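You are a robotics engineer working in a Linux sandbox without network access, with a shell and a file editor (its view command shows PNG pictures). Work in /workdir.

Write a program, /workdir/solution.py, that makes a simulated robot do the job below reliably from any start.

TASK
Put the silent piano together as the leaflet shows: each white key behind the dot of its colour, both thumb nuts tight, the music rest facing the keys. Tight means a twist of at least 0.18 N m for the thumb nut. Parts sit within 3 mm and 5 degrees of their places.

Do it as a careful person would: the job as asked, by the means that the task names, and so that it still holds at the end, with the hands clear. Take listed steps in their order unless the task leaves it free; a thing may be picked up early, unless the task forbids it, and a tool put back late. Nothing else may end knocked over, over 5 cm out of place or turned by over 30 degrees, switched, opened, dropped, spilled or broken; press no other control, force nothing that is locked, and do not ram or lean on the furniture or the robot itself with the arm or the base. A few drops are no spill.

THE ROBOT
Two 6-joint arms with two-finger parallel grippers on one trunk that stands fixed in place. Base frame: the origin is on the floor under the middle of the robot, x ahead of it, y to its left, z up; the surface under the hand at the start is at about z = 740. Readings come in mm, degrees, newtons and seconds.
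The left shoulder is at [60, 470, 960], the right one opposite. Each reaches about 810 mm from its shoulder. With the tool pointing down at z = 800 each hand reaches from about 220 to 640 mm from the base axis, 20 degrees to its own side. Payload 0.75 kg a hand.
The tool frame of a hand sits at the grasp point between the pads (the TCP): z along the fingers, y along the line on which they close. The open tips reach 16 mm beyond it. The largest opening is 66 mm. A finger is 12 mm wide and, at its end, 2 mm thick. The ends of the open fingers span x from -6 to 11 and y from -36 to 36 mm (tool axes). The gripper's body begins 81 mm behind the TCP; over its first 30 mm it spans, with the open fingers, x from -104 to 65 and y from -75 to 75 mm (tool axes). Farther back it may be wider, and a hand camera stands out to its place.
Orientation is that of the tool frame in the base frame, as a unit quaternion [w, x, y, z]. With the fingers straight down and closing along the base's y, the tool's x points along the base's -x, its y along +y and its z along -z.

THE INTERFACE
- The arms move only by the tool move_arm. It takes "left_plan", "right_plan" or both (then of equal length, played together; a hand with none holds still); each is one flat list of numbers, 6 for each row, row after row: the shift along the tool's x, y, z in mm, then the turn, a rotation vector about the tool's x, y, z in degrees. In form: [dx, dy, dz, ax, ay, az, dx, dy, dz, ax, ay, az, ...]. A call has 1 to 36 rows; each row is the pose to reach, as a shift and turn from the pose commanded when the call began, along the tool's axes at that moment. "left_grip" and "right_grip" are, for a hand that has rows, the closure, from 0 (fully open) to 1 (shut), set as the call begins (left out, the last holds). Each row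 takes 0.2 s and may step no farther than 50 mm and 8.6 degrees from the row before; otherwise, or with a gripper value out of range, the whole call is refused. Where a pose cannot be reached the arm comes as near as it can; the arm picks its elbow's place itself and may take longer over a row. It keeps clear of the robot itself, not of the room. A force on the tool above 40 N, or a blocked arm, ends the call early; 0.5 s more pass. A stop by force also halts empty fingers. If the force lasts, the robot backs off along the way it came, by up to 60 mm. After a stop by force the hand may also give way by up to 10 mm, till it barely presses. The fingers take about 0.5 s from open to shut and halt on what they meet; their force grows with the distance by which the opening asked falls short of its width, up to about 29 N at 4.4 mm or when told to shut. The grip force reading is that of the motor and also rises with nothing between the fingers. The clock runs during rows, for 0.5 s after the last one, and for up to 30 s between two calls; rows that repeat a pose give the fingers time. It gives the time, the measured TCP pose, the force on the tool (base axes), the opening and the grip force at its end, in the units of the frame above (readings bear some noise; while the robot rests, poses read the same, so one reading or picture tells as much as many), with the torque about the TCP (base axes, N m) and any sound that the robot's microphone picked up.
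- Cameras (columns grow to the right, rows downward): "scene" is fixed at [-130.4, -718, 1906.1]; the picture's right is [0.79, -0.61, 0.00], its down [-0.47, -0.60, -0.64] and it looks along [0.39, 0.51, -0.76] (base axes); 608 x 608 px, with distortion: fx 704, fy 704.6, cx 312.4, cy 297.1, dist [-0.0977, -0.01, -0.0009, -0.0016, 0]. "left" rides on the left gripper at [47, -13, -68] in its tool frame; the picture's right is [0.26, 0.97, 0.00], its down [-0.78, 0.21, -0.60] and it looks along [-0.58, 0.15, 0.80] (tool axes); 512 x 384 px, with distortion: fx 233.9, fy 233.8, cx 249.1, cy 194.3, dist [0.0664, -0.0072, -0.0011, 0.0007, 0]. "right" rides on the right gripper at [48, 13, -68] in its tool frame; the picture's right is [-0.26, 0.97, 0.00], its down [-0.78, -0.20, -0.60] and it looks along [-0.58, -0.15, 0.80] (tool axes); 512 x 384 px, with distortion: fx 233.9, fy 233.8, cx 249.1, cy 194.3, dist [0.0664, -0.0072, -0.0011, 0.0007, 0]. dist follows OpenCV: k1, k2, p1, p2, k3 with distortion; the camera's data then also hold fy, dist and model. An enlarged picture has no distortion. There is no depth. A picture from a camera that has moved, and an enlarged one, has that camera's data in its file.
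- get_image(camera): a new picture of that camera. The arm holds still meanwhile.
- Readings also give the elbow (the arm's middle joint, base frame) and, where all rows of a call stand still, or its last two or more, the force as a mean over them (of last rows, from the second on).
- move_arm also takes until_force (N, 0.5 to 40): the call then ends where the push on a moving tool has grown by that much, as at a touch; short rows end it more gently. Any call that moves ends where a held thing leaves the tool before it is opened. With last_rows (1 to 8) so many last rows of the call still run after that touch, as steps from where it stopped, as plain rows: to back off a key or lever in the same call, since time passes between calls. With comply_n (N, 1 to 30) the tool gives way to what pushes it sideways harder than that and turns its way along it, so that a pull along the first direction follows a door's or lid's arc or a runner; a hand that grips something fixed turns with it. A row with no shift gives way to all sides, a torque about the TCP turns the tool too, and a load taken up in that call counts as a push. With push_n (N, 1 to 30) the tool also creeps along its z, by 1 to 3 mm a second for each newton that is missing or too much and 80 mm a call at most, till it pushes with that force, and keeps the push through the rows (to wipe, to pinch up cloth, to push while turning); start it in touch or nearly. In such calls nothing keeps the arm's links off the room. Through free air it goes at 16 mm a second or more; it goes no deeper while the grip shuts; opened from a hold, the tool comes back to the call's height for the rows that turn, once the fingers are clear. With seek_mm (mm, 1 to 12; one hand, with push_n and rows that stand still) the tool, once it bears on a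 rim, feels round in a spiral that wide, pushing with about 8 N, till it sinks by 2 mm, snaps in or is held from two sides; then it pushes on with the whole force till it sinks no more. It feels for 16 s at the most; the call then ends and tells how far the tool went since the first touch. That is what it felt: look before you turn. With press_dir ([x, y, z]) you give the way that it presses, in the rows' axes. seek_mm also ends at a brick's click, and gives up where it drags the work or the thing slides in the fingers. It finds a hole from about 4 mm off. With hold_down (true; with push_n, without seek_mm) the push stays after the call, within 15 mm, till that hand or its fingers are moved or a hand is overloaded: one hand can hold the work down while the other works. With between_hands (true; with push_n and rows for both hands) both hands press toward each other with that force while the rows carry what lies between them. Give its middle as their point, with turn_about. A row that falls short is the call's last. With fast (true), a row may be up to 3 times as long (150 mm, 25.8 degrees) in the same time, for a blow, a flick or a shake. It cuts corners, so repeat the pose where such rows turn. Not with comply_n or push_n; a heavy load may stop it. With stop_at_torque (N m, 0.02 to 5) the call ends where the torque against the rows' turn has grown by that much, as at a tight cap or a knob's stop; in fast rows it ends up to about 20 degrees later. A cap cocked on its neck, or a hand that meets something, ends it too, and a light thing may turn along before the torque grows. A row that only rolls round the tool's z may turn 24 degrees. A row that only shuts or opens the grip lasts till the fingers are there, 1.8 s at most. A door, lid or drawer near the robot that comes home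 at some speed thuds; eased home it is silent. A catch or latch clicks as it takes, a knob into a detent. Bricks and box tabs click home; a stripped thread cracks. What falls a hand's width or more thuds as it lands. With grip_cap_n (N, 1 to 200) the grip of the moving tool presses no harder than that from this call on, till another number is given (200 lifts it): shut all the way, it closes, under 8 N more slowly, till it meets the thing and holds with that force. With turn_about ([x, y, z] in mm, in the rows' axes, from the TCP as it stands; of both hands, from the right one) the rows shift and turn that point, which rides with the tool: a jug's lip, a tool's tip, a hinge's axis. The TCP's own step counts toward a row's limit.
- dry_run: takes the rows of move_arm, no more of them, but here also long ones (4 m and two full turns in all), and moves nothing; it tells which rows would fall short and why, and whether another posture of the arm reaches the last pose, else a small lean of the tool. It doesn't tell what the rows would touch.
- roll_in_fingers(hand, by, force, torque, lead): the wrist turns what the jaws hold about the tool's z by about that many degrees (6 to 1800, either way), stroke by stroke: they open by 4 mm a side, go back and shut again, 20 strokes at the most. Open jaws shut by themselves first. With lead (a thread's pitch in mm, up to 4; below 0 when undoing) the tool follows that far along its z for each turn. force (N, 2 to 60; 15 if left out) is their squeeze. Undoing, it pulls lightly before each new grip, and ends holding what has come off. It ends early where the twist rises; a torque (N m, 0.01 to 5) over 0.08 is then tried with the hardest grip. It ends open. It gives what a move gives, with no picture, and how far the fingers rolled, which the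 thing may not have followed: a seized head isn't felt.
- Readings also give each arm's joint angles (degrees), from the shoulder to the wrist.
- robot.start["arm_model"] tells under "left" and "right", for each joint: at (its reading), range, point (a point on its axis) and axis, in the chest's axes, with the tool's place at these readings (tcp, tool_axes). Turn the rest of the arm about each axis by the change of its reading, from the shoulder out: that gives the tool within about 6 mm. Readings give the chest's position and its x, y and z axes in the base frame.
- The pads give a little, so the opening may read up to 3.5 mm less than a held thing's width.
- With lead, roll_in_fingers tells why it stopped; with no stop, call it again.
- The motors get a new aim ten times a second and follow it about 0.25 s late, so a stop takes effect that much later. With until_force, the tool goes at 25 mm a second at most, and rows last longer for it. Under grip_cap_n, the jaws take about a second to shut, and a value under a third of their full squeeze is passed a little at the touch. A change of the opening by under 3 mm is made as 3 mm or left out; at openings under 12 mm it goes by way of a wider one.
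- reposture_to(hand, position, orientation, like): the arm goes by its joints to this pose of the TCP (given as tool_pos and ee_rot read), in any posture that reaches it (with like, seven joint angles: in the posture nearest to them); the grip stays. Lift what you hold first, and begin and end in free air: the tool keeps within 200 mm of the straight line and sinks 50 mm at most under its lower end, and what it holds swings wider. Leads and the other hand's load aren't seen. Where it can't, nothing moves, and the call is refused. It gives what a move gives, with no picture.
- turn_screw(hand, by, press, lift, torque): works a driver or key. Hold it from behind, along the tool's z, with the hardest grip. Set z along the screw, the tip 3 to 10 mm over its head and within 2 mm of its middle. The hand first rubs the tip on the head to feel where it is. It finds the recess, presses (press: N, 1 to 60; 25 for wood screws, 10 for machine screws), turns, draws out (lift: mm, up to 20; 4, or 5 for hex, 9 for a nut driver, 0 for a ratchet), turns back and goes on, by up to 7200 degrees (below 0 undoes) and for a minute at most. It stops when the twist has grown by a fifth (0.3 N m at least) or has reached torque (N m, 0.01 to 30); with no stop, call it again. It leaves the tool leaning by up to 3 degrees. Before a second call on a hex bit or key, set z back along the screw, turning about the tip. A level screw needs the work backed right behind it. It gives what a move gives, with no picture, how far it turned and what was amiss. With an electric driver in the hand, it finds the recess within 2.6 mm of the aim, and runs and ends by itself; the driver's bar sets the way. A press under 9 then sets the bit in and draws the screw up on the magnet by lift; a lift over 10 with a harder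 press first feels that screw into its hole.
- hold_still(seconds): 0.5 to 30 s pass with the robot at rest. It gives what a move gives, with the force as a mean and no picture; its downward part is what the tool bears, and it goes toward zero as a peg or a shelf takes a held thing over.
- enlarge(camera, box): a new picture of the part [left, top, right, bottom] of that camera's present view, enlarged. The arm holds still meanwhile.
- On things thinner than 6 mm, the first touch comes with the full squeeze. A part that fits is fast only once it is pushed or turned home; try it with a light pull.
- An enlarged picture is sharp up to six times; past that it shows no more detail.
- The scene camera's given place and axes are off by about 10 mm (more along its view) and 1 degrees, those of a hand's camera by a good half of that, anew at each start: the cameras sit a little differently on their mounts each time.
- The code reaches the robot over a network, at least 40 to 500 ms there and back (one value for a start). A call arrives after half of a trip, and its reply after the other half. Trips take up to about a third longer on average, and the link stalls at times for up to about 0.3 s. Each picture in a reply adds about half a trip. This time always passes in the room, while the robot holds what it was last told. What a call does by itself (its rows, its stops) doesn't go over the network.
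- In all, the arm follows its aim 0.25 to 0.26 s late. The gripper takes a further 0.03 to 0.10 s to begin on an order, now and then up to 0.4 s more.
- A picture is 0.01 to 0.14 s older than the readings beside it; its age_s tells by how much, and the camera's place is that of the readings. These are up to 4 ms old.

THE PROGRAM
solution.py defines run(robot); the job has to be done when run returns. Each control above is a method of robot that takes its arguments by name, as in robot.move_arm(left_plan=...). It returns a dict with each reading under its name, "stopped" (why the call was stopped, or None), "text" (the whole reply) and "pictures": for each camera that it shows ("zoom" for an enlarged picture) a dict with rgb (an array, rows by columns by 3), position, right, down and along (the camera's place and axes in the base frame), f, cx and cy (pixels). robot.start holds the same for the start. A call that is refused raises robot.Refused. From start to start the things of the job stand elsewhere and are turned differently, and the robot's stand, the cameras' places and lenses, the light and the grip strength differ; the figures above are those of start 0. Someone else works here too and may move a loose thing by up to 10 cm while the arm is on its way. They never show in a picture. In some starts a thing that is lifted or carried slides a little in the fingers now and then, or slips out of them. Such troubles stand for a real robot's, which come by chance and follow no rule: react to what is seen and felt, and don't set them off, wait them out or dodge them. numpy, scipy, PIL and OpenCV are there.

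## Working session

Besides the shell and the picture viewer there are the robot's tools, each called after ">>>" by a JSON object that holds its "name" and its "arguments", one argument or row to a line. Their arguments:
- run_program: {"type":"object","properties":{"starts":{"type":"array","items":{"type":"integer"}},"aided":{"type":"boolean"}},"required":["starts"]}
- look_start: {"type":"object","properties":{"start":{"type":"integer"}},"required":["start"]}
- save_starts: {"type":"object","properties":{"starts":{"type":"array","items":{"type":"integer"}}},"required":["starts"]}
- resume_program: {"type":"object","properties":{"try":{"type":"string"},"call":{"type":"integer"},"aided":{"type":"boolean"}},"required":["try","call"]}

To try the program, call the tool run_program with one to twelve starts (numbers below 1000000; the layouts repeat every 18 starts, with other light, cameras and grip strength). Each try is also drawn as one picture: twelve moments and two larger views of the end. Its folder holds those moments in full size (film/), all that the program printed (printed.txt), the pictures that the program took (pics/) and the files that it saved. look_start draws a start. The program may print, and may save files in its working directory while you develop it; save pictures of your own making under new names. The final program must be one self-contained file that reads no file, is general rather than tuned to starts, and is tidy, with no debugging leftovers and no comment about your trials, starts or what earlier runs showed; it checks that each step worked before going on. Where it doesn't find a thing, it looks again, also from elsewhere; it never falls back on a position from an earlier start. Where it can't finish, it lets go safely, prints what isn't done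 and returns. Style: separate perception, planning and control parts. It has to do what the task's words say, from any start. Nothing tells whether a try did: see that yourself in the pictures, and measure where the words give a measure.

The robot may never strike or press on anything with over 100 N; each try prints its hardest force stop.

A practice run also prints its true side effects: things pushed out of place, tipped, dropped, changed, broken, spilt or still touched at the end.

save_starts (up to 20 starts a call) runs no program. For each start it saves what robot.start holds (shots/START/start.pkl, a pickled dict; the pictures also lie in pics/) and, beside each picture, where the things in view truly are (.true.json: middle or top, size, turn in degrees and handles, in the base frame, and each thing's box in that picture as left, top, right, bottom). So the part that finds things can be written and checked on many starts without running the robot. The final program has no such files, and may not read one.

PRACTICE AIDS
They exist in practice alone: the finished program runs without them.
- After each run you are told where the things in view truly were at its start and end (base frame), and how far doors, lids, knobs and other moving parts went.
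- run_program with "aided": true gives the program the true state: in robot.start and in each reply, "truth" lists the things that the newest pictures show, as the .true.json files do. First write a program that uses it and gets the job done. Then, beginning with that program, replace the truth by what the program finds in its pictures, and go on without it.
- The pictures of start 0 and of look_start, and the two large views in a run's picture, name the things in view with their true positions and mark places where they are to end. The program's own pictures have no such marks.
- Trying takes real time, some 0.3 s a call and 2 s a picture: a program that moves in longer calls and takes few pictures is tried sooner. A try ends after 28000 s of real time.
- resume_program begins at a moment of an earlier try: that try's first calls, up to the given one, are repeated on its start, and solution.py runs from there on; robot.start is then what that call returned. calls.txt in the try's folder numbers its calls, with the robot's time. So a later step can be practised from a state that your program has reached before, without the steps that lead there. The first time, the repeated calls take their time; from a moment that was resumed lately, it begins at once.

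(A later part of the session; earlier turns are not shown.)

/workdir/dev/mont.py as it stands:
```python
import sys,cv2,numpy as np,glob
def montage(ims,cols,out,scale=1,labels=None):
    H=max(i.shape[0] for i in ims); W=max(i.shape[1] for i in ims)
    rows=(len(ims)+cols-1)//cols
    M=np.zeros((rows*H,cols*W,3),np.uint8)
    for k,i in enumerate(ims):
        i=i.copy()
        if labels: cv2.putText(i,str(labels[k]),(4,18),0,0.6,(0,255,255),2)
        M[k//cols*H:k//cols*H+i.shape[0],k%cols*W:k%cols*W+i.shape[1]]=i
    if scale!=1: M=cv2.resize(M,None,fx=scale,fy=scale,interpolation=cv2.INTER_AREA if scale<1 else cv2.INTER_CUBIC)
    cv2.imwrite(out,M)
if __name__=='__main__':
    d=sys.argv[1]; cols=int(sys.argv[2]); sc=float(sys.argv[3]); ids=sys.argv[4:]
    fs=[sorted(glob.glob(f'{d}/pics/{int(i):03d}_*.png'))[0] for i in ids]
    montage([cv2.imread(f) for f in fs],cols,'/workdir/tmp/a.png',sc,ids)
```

```bash
cd /workdir && cat src/g_arm.py src/h_job.py src/i_job.py
```

```text
# ======================================================================
# Control: the arms
# ======================================================================

class Arm:
    """One arm, steered joint by joint so that its sag and friction are made up for."""

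    WIDEST = 66.0
    WHOLE_PICTURE = (0, 0, 512, 384)
    LEAST_STEP = np.array([0.05, 0.06, 0.08, 0.15, 0.15, 0.15])
    RUN_UP = np.array([0.6, 0.0, 0.0, 0.8, 0.0, 1.0])

    def __init__(self, robot, hand):
        self.robot, self.hand = robot, hand
        start = robot.start
        shoulder = np.array(start["chest position"]) + start["arm_model"][hand]["point"][1]
        self.side = np.sign(shoulder[1])
        self.signs = np.array([-self.side, 1, 1, -self.side, 1, -self.side])
        self.nominal = Chain(shoulder)
        self.read(start)
        lens = start["pictures"][hand]
        camera = pose(lens["position"], orthonormal(np.array([lens["right"], lens["down"], lens["along"]]).T))
        self.chain = Chain(shoulder, inverse(self.nominal.tool(self.q)) @ camera)
        self.aim, self.wanted, self.since, self.direction = None, self.q, self.q, np.zeros(6)
        self.learned, self.table_colours = np.zeros((2, 6)), []

    def read(self, reply):
        """Take the joint angles from a reply, sharpened by the finer reading of the tool's pose."""
        w, x, y, z = reply[f"{self.hand}_ee_rot"]
        tool = pose(reply[f"{self.hand}_tool_pos"], Rotation.from_quat([x, y, z, w]).as_matrix())
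        q = self.signs * np.delete(reply[f"{self.hand}_joint angles"], 2)
        weights = 1 / np.array([0.12, 0.12, 0.12, 0.06, 0.06, 0.06])
        slopes = np.vstack([self.nominal.jacobian(q, tool) * weights[:, None], np.eye(6) / 0.035])
        misses = np.r_[to_vector(inverse(self.nominal.tool(q)) @ tool) * weights, np.zeros(6)]
        self.q = q + np.linalg.lstsq(slopes, misses, rcond=None)[0]
        self.opening = float(reply[f"{self.hand}_grip_width"])
        self.moment = np.array(reply[f"{self.hand}_moment"], float)

    def tool(self):
        return self.chain.tool(self.q)

    def picture(self, box=WHOLE_PICTURE):
        data = self.robot.enlarge(camera=self.hand, box=[float(edge) for edge in box])["pictures"]["zoom"]
        colour = table_colour(data["rgb"])
        if colour is not None and len(self.table_colours) < 8:
            self.table_colours.append(colour)
        gain = COLOURS[TABLE] / np.median(self.table_colours or [COLOURS[TABLE]], axis=0)
        picture = Picture(data, self.hand, self.q, self.opening, gain)
        picture.place(self.chain, 4)
        return picture

    def anchor(self):
        """Command the pose that the arm stands in, so that later rows count from a known pose."""
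        aim = self.nominal.tool(self.q - self.lag(self.q, np.zeros(6)))
        x, y, z, w = Rotation.from_matrix(aim[:3, :3]).as_quat()
        self.read(self.robot.reposture_to(hand=self.hand, position=aim[:3, 3].tolist(), orientation=[w, x, y, z],
                                          like=np.insert(self.signs * self.q, 2, 0).tolist()))
        self.aim, self.wanted, self.since, self.direction = aim, self.q, self.q, np.zeros(6)

    def lag(self, q, direction):
        """How far each joint stands beyond its command after moving that way (0: at rest)."""
        torque = self.nominal.gravity(q)
        sag = 0.2 * np.array([0, 1, 0, 0, 0, 0]) + torque * (0, 0.125, 0.17, 1.3, 1.3, 0)
        friction = np.array([0.12, 0.15, 0.5, 0.15, 0.22, 0.25]) + np.abs(torque) * (0, 0.085, 0, 0, 0, 0)
        return sag - direction * friction + ((1 + direction) * self.learned[0] + (1 - direction) * self.learned[1]) / 2

    def play(self, aims, **options):
        """Send commanded poses as rows, in as many calls as they need."""
        rows = []
        for aim in aims:
            last = rows[-1] if rows else self.aim
            distance, angle = gap(last, aim)
            count = int(max(distance / 48, angle / 8.3)) + 1
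            rows += [between(last, aim, k / count) for k in range(1, count + 1)]
        while rows:
            count = 1
            while count < min(len(rows), 36) and gap(self.aim, rows[count])[1] < 160:
                count += 1
            plan = [float(value) for row in rows[:count] for value in to_vector(inverse(self.aim) @ row)]
            reply = self.robot.move_arm(**{f"{self.hand}_plan": plan}, **options)
            self.read(reply)
            self.aim, rows = rows[count - 1], rows[count:]
            if reply["stopped"]:
                self.aim = None
                raise Stopped(f"the {self.hand} arm was {reply['stopped']}")

    def aims(self, postures):
        """What to command so that the joints pass through these postures."""
        aims = []
        for q in postures:
            moved = np.abs(q - self.since) > self.LEAST_STEP
            self.direction = np.where(moved, np.sign(q - self.since), self.direction)
            self.since, self.wanted = np.where(moved, q, self.since), q
            aims.append(self.nominal.tool(q - self.lag(q, self.direction)))
        return aims

    def paced(self, way, pace):
        """Postures along a way at up to `pace` mm a row, closer together toward its end."""
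        if np.isnan(way).any():
            raise Trouble(f"the {self.hand} arm can't reach that far")
        tools = [self.nominal.tool(q) for q in way]
        lengths = [max(distance, 4.5 * angle * pace / 30, 1e-6) for distance, angle in map(gap, tools, tools[1:])]
        marks = np.r_[0, np.cumsum(lengths)]
        stations, stride = [marks[-1]], min(pace, 2.0)
        while stations[0] > 1.3 * stride:
            stations.insert(0, stations[0] - stride)
            stride = min(pace, 2.2 * stride)
        return np.stack([np.interp(stations, marks, angles) for angles in way.T], axis=1)

    def follow(self, way, pace=30.0, **options):
        if self.aim is None:
            self.anchor()
        self.play(self.aims(self.paced(np.vstack([self.wanted, way]), pace)), **options)

    def slide(self, T, pace=12.0, **options):
        """Move the tool straight to a pose."""
        self.follow(straight(self.chain, self.chain.tool(self.q if self.aim is None else self.wanted), T), pace, **options)

    def rise(self, height, pace=12.0, **options):
        self.slide(raised(self.chain.tool(self.q if self.aim is None else self.wanted), height), pace, **options)

    def ease(self, T, height=12.0):
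        """Come down to a pose with every joint sliding one way, which makes its friction repeatable."""
        if self.aim is None:
            self.anchor()
        top, goal, below = (self.chain.joints(raised(T, z)) for z in (height, 0, -height))
        onward = np.where(below >= goal, 1, -1)
        start = top - onward * np.maximum(self.RUN_UP - onward * (goal - top), 0) * (self.RUN_UP > 0)
        postures = np.vstack([self.paced(np.stack([self.wanted, start]), 12.0), self.paced(np.stack([start, goal]), 3.5)])
        self.play(self.aims(postures))
        miss = np.clip(self.q - goal, -0.6, 0.6)
        self.learned = np.clip(self.learned + 0.3 * miss * np.array([self.direction > 0, self.direction < 0]), -0.9, 0.9)

    def closure(self, opening):
        return {f"{self.hand}_grip": float(np.clip(1 - opening / self.WIDEST, 0, 1))}

    def grip(self, opening, **options):
        if self.aim is None:
            self.anchor()
        self.play([self.aim], **self.closure(opening), **options)


# ======================================================================
# Control: moving about and looking over the table
# ======================================================================

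class Rig:
    """Both arms and the scene they work in."""

    CELLS = grid(np.arange(220.0, 821, 30), np.arange(-720.0, 721, 30), [TABLE_Z])

    def __init__(self, robot):
        self.arms = {hand: Arm(robot, hand) for hand in HANDS}
        self.scene = Scene({hand: arm.chain for hand, arm in self.arms.items()})
        self.views = {hand: Views(arm.chain, arm.side) for hand, arm in self.arms.items()}
        self.lenses, self.survey_pictures = {}, []

    def travel(self, arm, goal, opening=None):
        """Go to a posture by a free way, with the other arm out of the way."""
        for other in self.arms.values():
            if other is not arm:
                self.park(other)
        self.go(arm, goal, opening)

    def go(self, arm, goal, opening=None):
        load = self.scene.held()
        load = load if load and load.holder == arm.hand else None
        way = route(arm.chain, Relief(self.scene), arm.q, goal, max(arm.opening, opening or 0), load)
        if way is None:
            raise Trouble(f"no free way for the {arm.hand} arm")
        arm.follow(way, 22.0 if load else 36.0, **(arm.closure(opening) if opening else {}))

    def park(self, arm):
        place = np.array([300.0, arm.side * 470.0, 960.0])
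        if np.linalg.norm(arm.tool()[:3, 3] - place) > 60:
            goal = arm.chain.joints(pointing(place, 180))
            self.go(arm, np.r_[goal[:5], np.clip(arm.q[5], -150, 150)])

    def look_from(self, arm, posture):
        self.travel(arm, posture, Arm.WIDEST)
        picture = self.lenses[arm.hand] = arm.picture()
        if self.scene.table is None:
            self.survey_pictures.append(picture)
            self.scene.study(picture)
        else:
            self.scene.review(picture)
        return picture

    def survey(self):
        """Calibrate both arms on the bed, then look around until every part is found."""
        scene = self.scene
        for arm in self.arms.values():
            arm.grip(Arm.WIDEST)
            self.lenses[arm.hand] = arm.picture()
        interest = np.exp(-((self.CELLS[:, 0] - 450) / 220) ** 2 - (self.CELLS[:, 1] / 200) ** 2)
        for arm in self.arms.values():
            views = self.views[arm.hand]
            used = np.zeros(len(views.postures), bool)
            for _ in range(12):
                sightings = sum(picture.hand == arm.hand and landmark == scene.bed.landmark
                                for picture, landmark, *_ in scene.calibration.sightings)
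                if scene.bed.pose is None:
                    sight = views.sight(self.lenses[arm.hand], self.CELLS, 520)
                    best = (sight @ interest).argmax()
                    interest[sight[best]] *= 0.5
                elif sightings < 2 or scene.calibration.doubt(arm.hand) > 0.6:
                    best = self.telling_view(arm, used, sightings)
                else:
                    break
                used[best] = True
                self.look_from(arm, views.postures[best])
        if scene.bed.pose is None:
            raise Trouble("the key bed is not to be seen")
        self.search(least=4)
        scene.table = TableMap(self.survey_pictures, scene)

    def telling_view(self, arm, used, sightings):
        """The view of the bed that would tell the most about an arm's errors."""
        scene, views, bed = self.scene, self.views[arm.hand], self.scene.bed
        shown = views.sight(self.lenses[arm.hand], apply(bed.pose, bed.template.points), 460).mean(1) * ~used
        choices = np.nonzero(shown >= min(0.55, 0.9 * shown.max()) if sightings else shown == shown.max())[0]
        noise = 2 * scene.calibration.MODEL_ERROR
        gains = [np.linalg.slogdet(noise + scene.calibration.spread(arm.hand, q, bed.pose, bed.landmark))[1]
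                 for q in views.postures[choices]]
        return choices[np.argmax(gains + 2 * shown[choices] - views.travel(arm.q)[choices] / 300)]

    def search(self, least=0, most=16):
        """Look at the table from new places, the likeliest first, until no part is missing."""
        scene, unseen = self.scene, np.ones(len(self.CELLS))
        used = {hand: np.zeros(len(views.postures), bool) for hand, views in self.views.items()}
        for count in range(most):
            if count >= least and not scene.missing():
                return
            points = scene.next_hint()
            if points is None:
                points, interest = self.CELLS, unseen * scene.likelihood(self.CELLS)
            else:
                interest = np.ones(len(points))
            worth = {hand: views.worth(self.lenses[hand], points, interest, self.arms[hand].q) * ~used[hand]
                     for hand, views in self.views.items()}
            hand = max(HANDS, key=lambda hand: worth[hand].max())
            best = worth[hand].argmax()
            used[hand][best] = True
            picture = self.look_from(self.arms[hand], self.views[hand].postures[best])
            unseen *= scene.still_open(picture, self.CELLS)


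# ======================================================================
# Control: handling the parts
# ======================================================================

class Job(Rig):
    """Fits the parts one after the other, checking each move by sight."""

    CAPTURE = {"white": 1.0, "black": 0.9, "rail": 1.1, "nut": 0.8, "rest": 1.1}

    def fetch(self, pick):
        """Take a part from the table and see how it lies in the fingers."""
        scene, part, grasp, arm = self.scene, pick.part, pick.grasp, self.arms[pick.hand]
        planned = part.pose
        part.failures[pick.hand, grasp] += 1
        self.travel(arm, arm.chain.joints(raised(planned @ grasp.hold, HOVER)), grasp.opening)
        scene.confirm(arm.picture(), part)
        if gap(planned, part.pose)[0] > 6:
            raise Trouble(f"the {part.name} has moved")
        tool = part.pose @ grasp.hold
        arm.ease(tool, 25.0)
        if gap(arm.tool(), tool)[0] > 2.0:
            arm.ease(tool, 14.0)
        if gap(arm.tool(), tool)[0] > 4.0:
            raise Trouble(f"the fingers didn't get down beside the {part.name}")
        arm.grip(0.0)
        if not -4.5 < arm.opening - grasp.width < 2.5:
            arm.grip(grasp.opening)
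            raise Trouble(f"the fingers didn't close on the {part.name}")
        part.holder, part.grasp, part.last_pose = arm.hand, grasp, part.pose
        part.in_hand = inverse(arm.tool()) @ part.pose
        part.in_hand[1, 3] -= (part.in_hand @ grasp.hold)[1, 3]
        arm.rise(16.0)
        if pick.spot is None:
            scene.measure_hold(arm.picture(), part)
        part.failures[pick.hand, grasp] -= 1

    def let_go(self, arm, part):
        part.pose, part.holder = arm.tool() @ part.in_hand, None
        arm.grip(part.grasp.release)
        arm.rise(HOVER)

    def set_down(self, part, spot):
        arm = self.arms[part.holder]
        self.travel(arm, arm.chain.joints(raised(spot, 14.0) @ inverse(part.in_hand)))
        arm.slide(raised(spot, -1.0) @ inverse(part.in_hand), 4.0)
        self.let_go(arm, part)
        part.relays += 1
        self.scene.confirm(arm.picture(), part)

    def sight_on_bed(self, arm, part):
        picture = arm.picture()
        self.scene.measure_hold(picture, part)
        self.scene.confirm(picture, self.scene.bed)

    def align(self, arm, part, seat):
        """Bring a part's holes just above their pins."""
        bed, tolerance = self.scene.bed, self.CAPTURE[part.kind]

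        def miss():
            offsets = seat.offsets(bed.pose, arm.tool() @ part.in_hand)
            return max(np.linalg.norm(offsets[:, :2], axis=1).max(), np.abs(offsets[:, 2] - seat.depth - 4).max() / 3)

        for attempt in range(3):
            for _ in range(4):
                goal = seat.nearest(bed.pose, arm.tool() @ part.in_hand)
                arm.ease(raised(goal, seat.depth + 4) @ inverse(part.in_hand), 20.0 if part.kind == "black" else 12.0)
                if miss() < tolerance:
                    break
            self.sight_on_bed(arm, part)
            if miss() < tolerance * (1.2 + 0.3 * attempt):
                return
        raise Trouble(f"the {part.name} doesn't come over its pins")

    def insert(self, part, delivery):
        """Lower the held part over its pins and leave it there."""
        scene, seat, arm = self.scene, delivery.seat, self.arms[part.holder]
        self.travel(arm, arm.chain.joints(raised(delivery.pose, seat.depth + 18) @ inverse(part.in_hand)))
        self.sight_on_bed(arm, part)
        self.align(arm, part, seat)
        if part.kind == "nut":
            return self.screw(arm, part, seat)
        arm.rise(delivery.lift - seat.depth - 4, 3.5)
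        scene.measure_hold(arm.picture(), part)
        offsets = seat.offsets(scene.bed.pose, part.pose)
        if offsets[:, 2].max() > seat.depth - 4 or np.abs(offsets[:, :2]).max() > 2.0:
            arm.rise(seat.depth + 12)
            raise Trouble(f"the {part.name} didn't go over its pins")
        self.let_go(arm, part)
        height = scene.above_seat(arm.picture(), part, seat)
        if height is None or height > 6.0:
            raise Trouble(f"the {part.name} isn't down in its place")
        scene.join(part, seat)

    def step(self, parts):
        """One move toward seating one of the parts."""
        scene = self.scene
        if scene.held() is None:
            self.search()
            parts = [part for part in parts if part.pose is not None]
            if scene.bed.pose is None or not parts:
                raise Trouble(f"the {scene.missing()[0].name} is not to be seen")
            pick = Planner(scene).next_pick(parts)
            self.fetch(pick)
            if pick.spot is not None:
                return self.set_down(pick.part, pick.spot)
        delivery = Planner(scene).delivery(scene.held())
        if delivery.seat is None:
            self.set_down(scene.held(), delivery.pose)
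        else:
            self.insert(scene.held(), delivery)

    def recover(self):
        """Get clear of the work after a setback, and find out whether the load is still held."""
        part = self.scene.held()
        if part is not None:
            arm = self.arms[part.holder]
            arm.grip(0.0)
            if abs(arm.opening - part.grasp.width + 1) > 3.5:
                part.pose = arm.tool() @ part.in_hand
                part.lose()
        for arm in self.arms.values():
            if arm.tool()[2, 3] < TABLE_Z + 110:
                arm.rise(25.0)
```

```bash
cd /workdir && cat dev/trace.py dev/e8.py dev/lib.py dev/mkcache.py; cat tmp/v4.py; ls tmp | head -100
```

```text
# ---------------------------------------------------------------- development only
import pickle, time, traceback, os
np.set_printoptions(precision=2, suppress=True, linewidth=200)
LOG = {'calls': [], 'pics': [], 'notes': []}
NOTES = open('notes.txt', 'w')
def note(*a): print('[%d %.0f]' % (len(LOG['calls']), LOG.get('clock', 0)), *a, file=NOTES, flush=True)
class Spy:
    def __init__(s, r): s.r = r; s.start = r.start; s.Refused = r.Refused
    def __getattr__(s, n):
        def f(**kw):
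            rep = getattr(s.r, n)(**kw)
            LOG['calls'].append((n, kw, {k: v for k, v in rep.items() if k != 'pictures'})); LOG['clock'] = rep.get('clock', LOG.get('clock', 0))
            if n == 'enlarge': LOG['pics'].append(dict(rep['pictures']['zoom'], hand=kw['camera'], call=len(LOG['calls']), truth=rep.get('truth')))
            elif n != 'get_image':
                lines = [t for t in rep['text'].split('\n') if not t.startswith(('left_', 'right_', 'chest', 'clock')) and 'joints allow' not in t and t.strip()]
                if rep.get('stopped') or 'reach' in rep['text'] or n not in ('move_arm', 'reposture_to') or 'sound' in rep['text'] or 'heard' in rep['text']: note(n, rep.get('stopped'), lines)
            return rep
        return f
_picture = Arm.picture
def picture(self, *a, **k):
    p = _picture(self, *a, **k); p.number = len(LOG['pics']) - 1
    LOG['pics'][-1].update(q=p.q, opening=p.opening, gain=COLOURS[TABLE] / np.median(self.table_colours or [COLOURS[TABLE]], axis=0), parts=snapshot(JOB[0])); return p
Arm.picture = picture
JOB = []
def snapshot(job):
    sc = job.scene
    return [(p.name, p.pose, p.holder, p.in_hand, None if p.seat is None else sc.seats.index(p.seat), None if p.grasp is None else p.grasps.index(p.grasp)) for p in sc.parts]
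def state(job):
    return dict(chains={h: (a.chain.shoulder, a.chain.mount, a.chain.errors.copy()) for h, a in job.arms.items()},
                parts=snapshot(job), learned={h: a.learned.copy() for h, a in job.arms.items()},
                colours={h: list(a.table_colours) for h, a in job.arms.items()}, table=None if job.scene.table is None else (job.scene.table.inland, job.scene.table.heights))
def traced(cls, name, before=None, after=None):
    f = getattr(cls, name)
    def g(self, *a, **k):
        b = before(self, *a, **k) if before else None
        try: r = f(self, *a, **k)
        except Trouble as e:
            if not getattr(e, 'noted', 0): e.noted = 1; note('TROUBLE in', name, e)
            raise
        if after: after(self, b, r, *a, **k)
        return r
    setattr(cls, name, g)
def gdesc(part, g):
    tip = (g.hold @ PAD)[:3, 3]; return '%.0f,%.0f/%d yaw%.0f' % (tip[0], tip[1], g.tilt, yaw_of(g.hold))
traced(Job, 'fetch', lambda s, pk: note('FETCH', pk.part.name, pk.hand, gdesc(pk.part, pk.grasp), 'cost %.1f' % pk.cost, 'at', pk.part.pose[:2, 3], '' if pk.spot is None else 'relay to %s' % pk.spot[:2, 3]))
traced(Job, 'insert', lambda s, p, d: note('INSERT', p.name, d.seat.pose[:3, 3], 'lift %.1f' % d.lift, 'q', s.arms[p.holder].chain.joints(d.pose @ inverse(p.in_hand)).round()))
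traced(Job, 'set_down', lambda s, p, T: note('SET DOWN', p.name, T[:2, 3]))
traced(Job, 'step')
traced(Rig, 'look_from', None, lambda s, b, r, arm, q: note('look', arm.hand, 'pic', r.number, 'doubt %.2f' % s.scene.calibration.doubt(arm.hand), 'missing', [p.name[:5] for p in s.scene.missing()] if len(s.scene.missing()) < 6 else len(s.scene.missing())))
traced(Arm, 'ease', None, lambda s, b, r, T, *a: note('  ease', to_vector(pose(-T[:3, 3]) @ s.tool() @ pose(rotation=T[:3, :3].T)), 'dq', s.q - s.chain.joints(T), s.direction.astype(int)))
traced(Arm, 'grip', None, lambda s, b, r, o, **k: note('  grip', o, '->', s.opening))
FITS = []
traced(Scene, 'refit', None, lambda s, b, r, *a: FITS.append('-' if r is None else 'n%d s%.2f d%.2f' % (r.count, r.share, r.doubt())))
def fits(): t = ' '.join(FITS); FITS.clear(); return t
traced(Scene, 'confirm', lambda s, pic, p: p.pose, lambda s, b, r, pic, p: note('  confirm', p.name, 'pic', pic.number, to_vector(inverse(b) @ p.pose), fits()))
traced(Scene, 'measure_hold', lambda s, pic, p: p.in_hand, lambda s, b, r, pic, p: note('  hold pic', pic.number, to_vector(inverse(b) @ p.in_hand), fits()))
traced(Scene, 'above_seat', None, lambda s, b, r, pic, p, seat: note('  above_seat pic', pic.number, r, seat.offsets(s.bed.pose, p.pose).ravel(), fits()))
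def _off(s, b, r, arm, p):
    seat = min(s.scene.open_seats(p), key=lambda seat: np.abs(seat.offsets(s.scene.bed.pose, p.pose)[:, :2]).max()); note('  offsets', seat.offsets(s.scene.bed.pose, p.pose).ravel())
traced(Job, 'sight_on_bed', None, _off)
def run(robot):
    t0, c0 = time.time(), time.process_time(); spy = Spy(robot); job = Job(spy); job.robot = spy; JOB.append(job)
    try: main(job)
    except Exception: print(traceback.format_exc()[-700:]); note(traceback.format_exc())
    finally:
        LOG['state'] = state(job); LOG['start'] = dict(robot.start); pickle.dump(LOG, open('log.pkl', 'wb'))
        print('real %.0f cpu %.0f pics %d' % (time.time() - t0, time.process_time() - c0, len(LOG['pics'])))
def restore(job, S):
    sc = job.scene
    for h, a in job.arms.items():
        a.chain.shoulder, a.chain.mount, a.chain.errors = S['chains'][h][0], S['chains'][h][1], S['chains'][h][2].copy(); a.table_colours = list(S['colours'][h]); a.learned = S['learned'][h].copy()
    for p, (n, T, holder, in_hand, seat, grasp) in zip(sc.parts, S['parts']):
        p.pose, p.last_pose, p.holder, p.in_hand, p.grasp = T, T, holder, in_hand, None if grasp is None else p.grasps[grasp]
        if seat is not None: sc.join(p, sc.seats[seat])
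    t = sc.table = TableMap.__new__(TableMap); t.inland, t.heights = S['table']
def surveyed(job):
    key = '/workdir/cache/%s.pkl' % '_'.join('%.1f' % v for v in job.robot.start['pictures']['scene']['position'])
    if os.path.exists(key):
        restore(job, pickle.load(open(key, 'rb')))
        for a in job.arms.values(): a.grip(66.0); job.lenses[a.hand] = a.picture()
    else:
        job.survey(); LOG['surveyed'] = (key, state(job))
def zoom(arm,P,size):
    C=arm.chain.camera(arm.q); X=apply(inverse(C),P); u=X[:2]/X[2]*234+[249,194]; w=np.clip(size/X[2]*234/2,45,250)
    u=np.clip(u,[w,w*.75],[512-w,384-w*.75]); return arm.picture([u[0]-w,u[1]-w*.75,u[0]+w,u[1]+w*.75])
def screw(self, arm, part, seat):
    sc = self.scene; bed = sc.bed; vertical = part.grasp.tilt == 0
    base = bed.pose @ seat.pose
    def now():
        T = inverse(base) @ arm.tool() @ hold_inv; return 'xyz %s yaw %.1f lean %.1f open %.1f mom %s F %s' % (T[:3, 3], yaw_of(T), lean_of(T), arm.opening, arm.moment, LOG['calls'][-1][2].get(arm.hand + '_contact_force'))
    def peek():
        p = zoom(arm, base[:3, 3] + 12 * UP, 70); note('   zoom pic', p.number)
    hold_inv = part.in_hand; hold = inverse(hold_inv); note('before', now()); peek()
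    arm.rise(-9.0, 2.0); note('down', now()); peek()
    yaw = yaw_of(inverse(base) @ arm.tool() @ hold_inv); axis = base @ turn('z', yaw); lo, hi = stroke_range(arm.chain, raised(axis, 6), hold); note('range', lo, hi)
    def swing(a, b, h, **kw):
        n = int(abs(b - a) / 8) + 1
        way = arm.chain.joints(np.stack([raised(axis, h) @ turn('z', t) @ hold for t in np.linspace(a, b, n + 1)[1:]]))
        if arm.aim is None: arm.anchor()
        arm.play(arm.aims(way), **kw)
    end = max(lo, -180.0); stroke = min(180, (hi - end) // 30 * 30); h = 3.0; total = 0
    try: swing(0, end, h, stop_at_torque=0.3)
    except Stopped as e: note('first', e)
    note('first stroke', now()); peek(); total += -end
    part.holder = None; part.pose = base
    if vertical and MODE == 'roll':
        for k in range(5):
            r = self.robot.roll_in_fingers(hand=arm.hand, by=720, force=15, torque=0.25, lead=1.0); arm.read(r); arm.aim = None; note('rolled', now()); peek()
            if 'twist' in r['text'] or 'tight' in r['text']: break
    else:
        stops = 0
        for k in range(26):
            arm.grip(NUT_SIZE + 8)
            h = float(np.clip((inverse(base) @ arm.tool() @ hold_inv)[2, 3] - 0.5, 0.5, 8)) if k == 0 else max(h - stroke / 360, 0.5)
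            at = yaw_of(inverse(axis) @ arm.tool() @ hold_inv); at += 360 * np.round((end - at) / 360)
            swing(at, end + stroke, h)
            if k % 3 == 0: peek()
            arm.grip(0.0); m0 = now()
            try: swing(end + stroke, end, h, stop_at_torque=0.3); total += stroke
            except Stopped as e: stops += 1
            note('stroke', k, total, 'h %.1f' % h, m0, '->', now())
            if stops >= 3: break
    peek(); arm.grip(NUT_SIZE + 10); arm.rise(HOVER); p = arm.picture(); peek()
    note('nut height', sc.above_seat(p, part, seat)); sc.join(part, seat)
Job.screw = screw
def main(job):
    global MODE
    surveyed(job); sc = job.scene; bad = 0; x = sc.bed.pose[0, 3]; MODE = 'roll' if x < 400 else 'own'
    for p in sc.parts:
        if p.pose is None: print('missing', p.name)
    plan = (('white', 3), ('black', 2), ('rail', 1), ('rest', 1)) if 420 < x < 450 else (('rail', 1), ('nut', 2), ('rest', 1))
    for kind, n in plan:
        for _ in range(n + 4):
            if sum(p.seat is not None for p in sc.parts if p.kind == kind) >= n: break
            try: job.step([p for p in sc.parts if p.kind == kind and p.seat is None])
            except Trouble as e:
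                print(e); bad += 1
                if bad > 3: return
                job.recover()

import os; os.environ["OMP_NUM_THREADS"]=os.environ["OPENBLAS_NUM_THREADS"]="1"
import sys,json,glob,pickle,time; sys.path.insert(0,'/workdir/dev')
for f in sorted(glob.glob('/workdir/src/*.py')): exec(compile(open(f).read(),f,'exec'))
from mont import montage
np.set_printoptions(precision=2,suppress=True,linewidth=200)
def camT(p): return pose(p['position'],orthonormal(np.array([p['right'],p['down'],p['along']]).T))
def read(r,h):
    q=r[h+'_ee_rot']; return pose(r[h+'_tool_pos'],Rotation.from_quat([q[1],q[2],q[3],q[0]]).as_matrix())
def overlay(pic,bodies,sc=1,reach=1.5):
    im=cv2.resize(np.clip(pic.rgb,0,255).astype(np.uint8)[...,::-1],None,fx=sc,fy=sc,interpolation=cv2.INTER_CUBIC)
    for k,(shape,T) in enumerate(bodies):
        e=Edges(pic,shape,T,bodies[:k]+bodies[k+1:])
        if not len(e.ids): continue
        e.search(T,reach*max(1,pic.f/400)); uv=pic.pixels_of(apply(T,e.points)); m=np.full(len(uv),9.); m[e.found]=np.abs(e.misses(T)[0])
        for q,mm,f in zip(uv,m,e.found): cv2.circle(im,tuple(np.round((q+.5)*sc-.5).astype(int).tolist()),1,(0,255,0) if mm<.7 else (0,255,255) if f else (0,0,255),-1)
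    return im
def load(run):
    L=pickle.load(open(run+'/log.pkl','rb')); ch={}
    for h,(s,m,e) in L['state']['chains'].items(): ch[h]=Chain(s,m); ch[h].errors=e.copy()
    def pic(n,margin=4):
        d=L['pics'][n]; p=Picture(d,d['hand'],d['q'],d['opening'],d['gain']); p.place(ch[d['hand']],margin); p.number=n; return p
    return L,ch,pic
def tri(obs):
    A=np.zeros((3,3)); b=np.zeros(3); R=[]
    for p,uv in obs:
        d=unit(p.rays(np.array(uv,float))); M=np.eye(3)-np.outer(d,d); A+=M; b+=M@p.pose[:3,3]; R.append((M,p.pose[:3,3]))
    X=np.linalg.solve(A,b); return X,max(np.linalg.norm(M@(X-o)) for M,o in R)
def ortho(p,T,z,xr,yr,res=0.2):
    xs,ys=np.arange(*xr,res),np.arange(*yr,res)[::-1]; P=np.stack([*np.meshgrid(xs,ys),np.full((len(ys),len(xs)),z)],-1)
    uv=p.pixels_of(apply(T,P)).astype(np.float32); return cv2.remap(np.clip(p.rgb,0,255).astype(np.uint8)[...,::-1],uv[...,0],uv[...,1],cv2.INTER_CUBIC)
def wire(p,bodies,sc=1,im=None):
    im=cv2.resize(np.clip(p.rgb,0,255).astype(np.uint8)[...,::-1],None,fx=sc,fy=sc,interpolation=cv2.INTER_CUBIC) if im is None else im
    for shape,T in bodies:
        for q in p.pixels_of(apply(T,shape.points)):
            if np.abs(q).max()<3000: cv2.circle(im,tuple(np.round((q+.5)*sc-.5).astype(int).tolist()),0,(0,255,0),-1)
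    return im
_SC=[]; _BED={}
def scene_at(L,ch,n,fresh=False):
    if not _SC or fresh: _SC[:]=[Scene(ch)]
    sc=_SC[0]; sc.chains=ch; rows=L['pics'][n]['parts'] if n is not None else L['state']['parts']
    for p,(nm,T,holder,in_hand,seat,grasp) in zip(sc.parts,rows):
        p.pose,p.last_pose,p.holder,p.in_hand,p.grasp=T,T,holder,in_hand,None if grasp is None or grasp>=len(p.grasps) else p.grasps[grasp]
        p.seat=None if seat is None else sc.seats[seat]
    key=tuple(r[4] for r in rows)
    if key not in _BED: sc.join(sc.bed,None); _BED[key]=(sc.bed.shape,sc.bed.template)
    sc.bed.shape,sc.bed.template=_BED[key]
    if L['state']['table'] is not None: t=sc.table=TableMap.__new__(TableMap); t.inland,t.heights=L['state']['table']
    return sc
import pickle,sys,glob
for f in glob.glob('/workdir/runs/%s_*/log.pkl'%sys.argv[1]):
    L=pickle.load(open(f,'rb'))
    if 'surveyed' in L: pickle.dump(L['surveyed'][1],open(L['surveyed'][0],'wb')); print(f)
exec(open('/workdir/dev/lib.py').read())
ims=[]
for a in sys.argv[1:]:
    run,n=a.split(':'); n=int(n); L,ch,pic=load('runs/'+run); sc=scene_at(L,ch,n); p=pic(n); P=sc.held()
    if P:
        try: sc.measure_hold(p,P)
        except Trouble as e: print(a,e); P.pose=ch[P.holder].tool(p.q)@P.in_hand
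    im=overlay(p,sc.bodies(),1.4); cs,_=cv2.findContours(cv2.resize(p.blind.astype(np.uint8),None,fx=1.4,fy=1.4),cv2.RETR_LIST,cv2.CHAIN_APPROX_SIMPLE); cv2.drawContours(im,cs,-1,(255,0,255),1); ims.append(im)
if len(ims)%2: ims.append(ims[0]*0)
cv2.imwrite('tmp/v.png',np.vstack([np.hstack(ims[i:i+2]) for i in range(0,len(ims),2)]))
P.pkl
P2.pkl
P3.pkl
Trest.pkl
a.png
a1.py
a2.py
a3.py
b.png
ba.pkl
blind_left.png
blind_right.png
c_fit_old.py
cal_0.pkl
cal_0b.pkl
cal_7.pkl
mounts.pkl
o1.txt
o2.txt
o3.txt
o6.txt
obs.pkl
oldcache
prof
recal.py
reg.py
sc0.png
sc1.png
sc2.png
src_v1
t1.py
t10.py
t11.py
t12.py
t13.py
t14.py
t15.py
t16.py
t17.py
t18.py
t19.py
t2.py
t20.py
t21.py
t3.py
t4.py
t5.py
t6.py
t7.py
t8.py
t9.py
u1.py
u10.py
u2.py
u3.py
u4.py
u5.py
u6.py
u7.py
u8.py
u9.py
v.png
v1.py
v2.py
v3.py
v4.py
v5.py
v6.py
v7.py
v8.py
```

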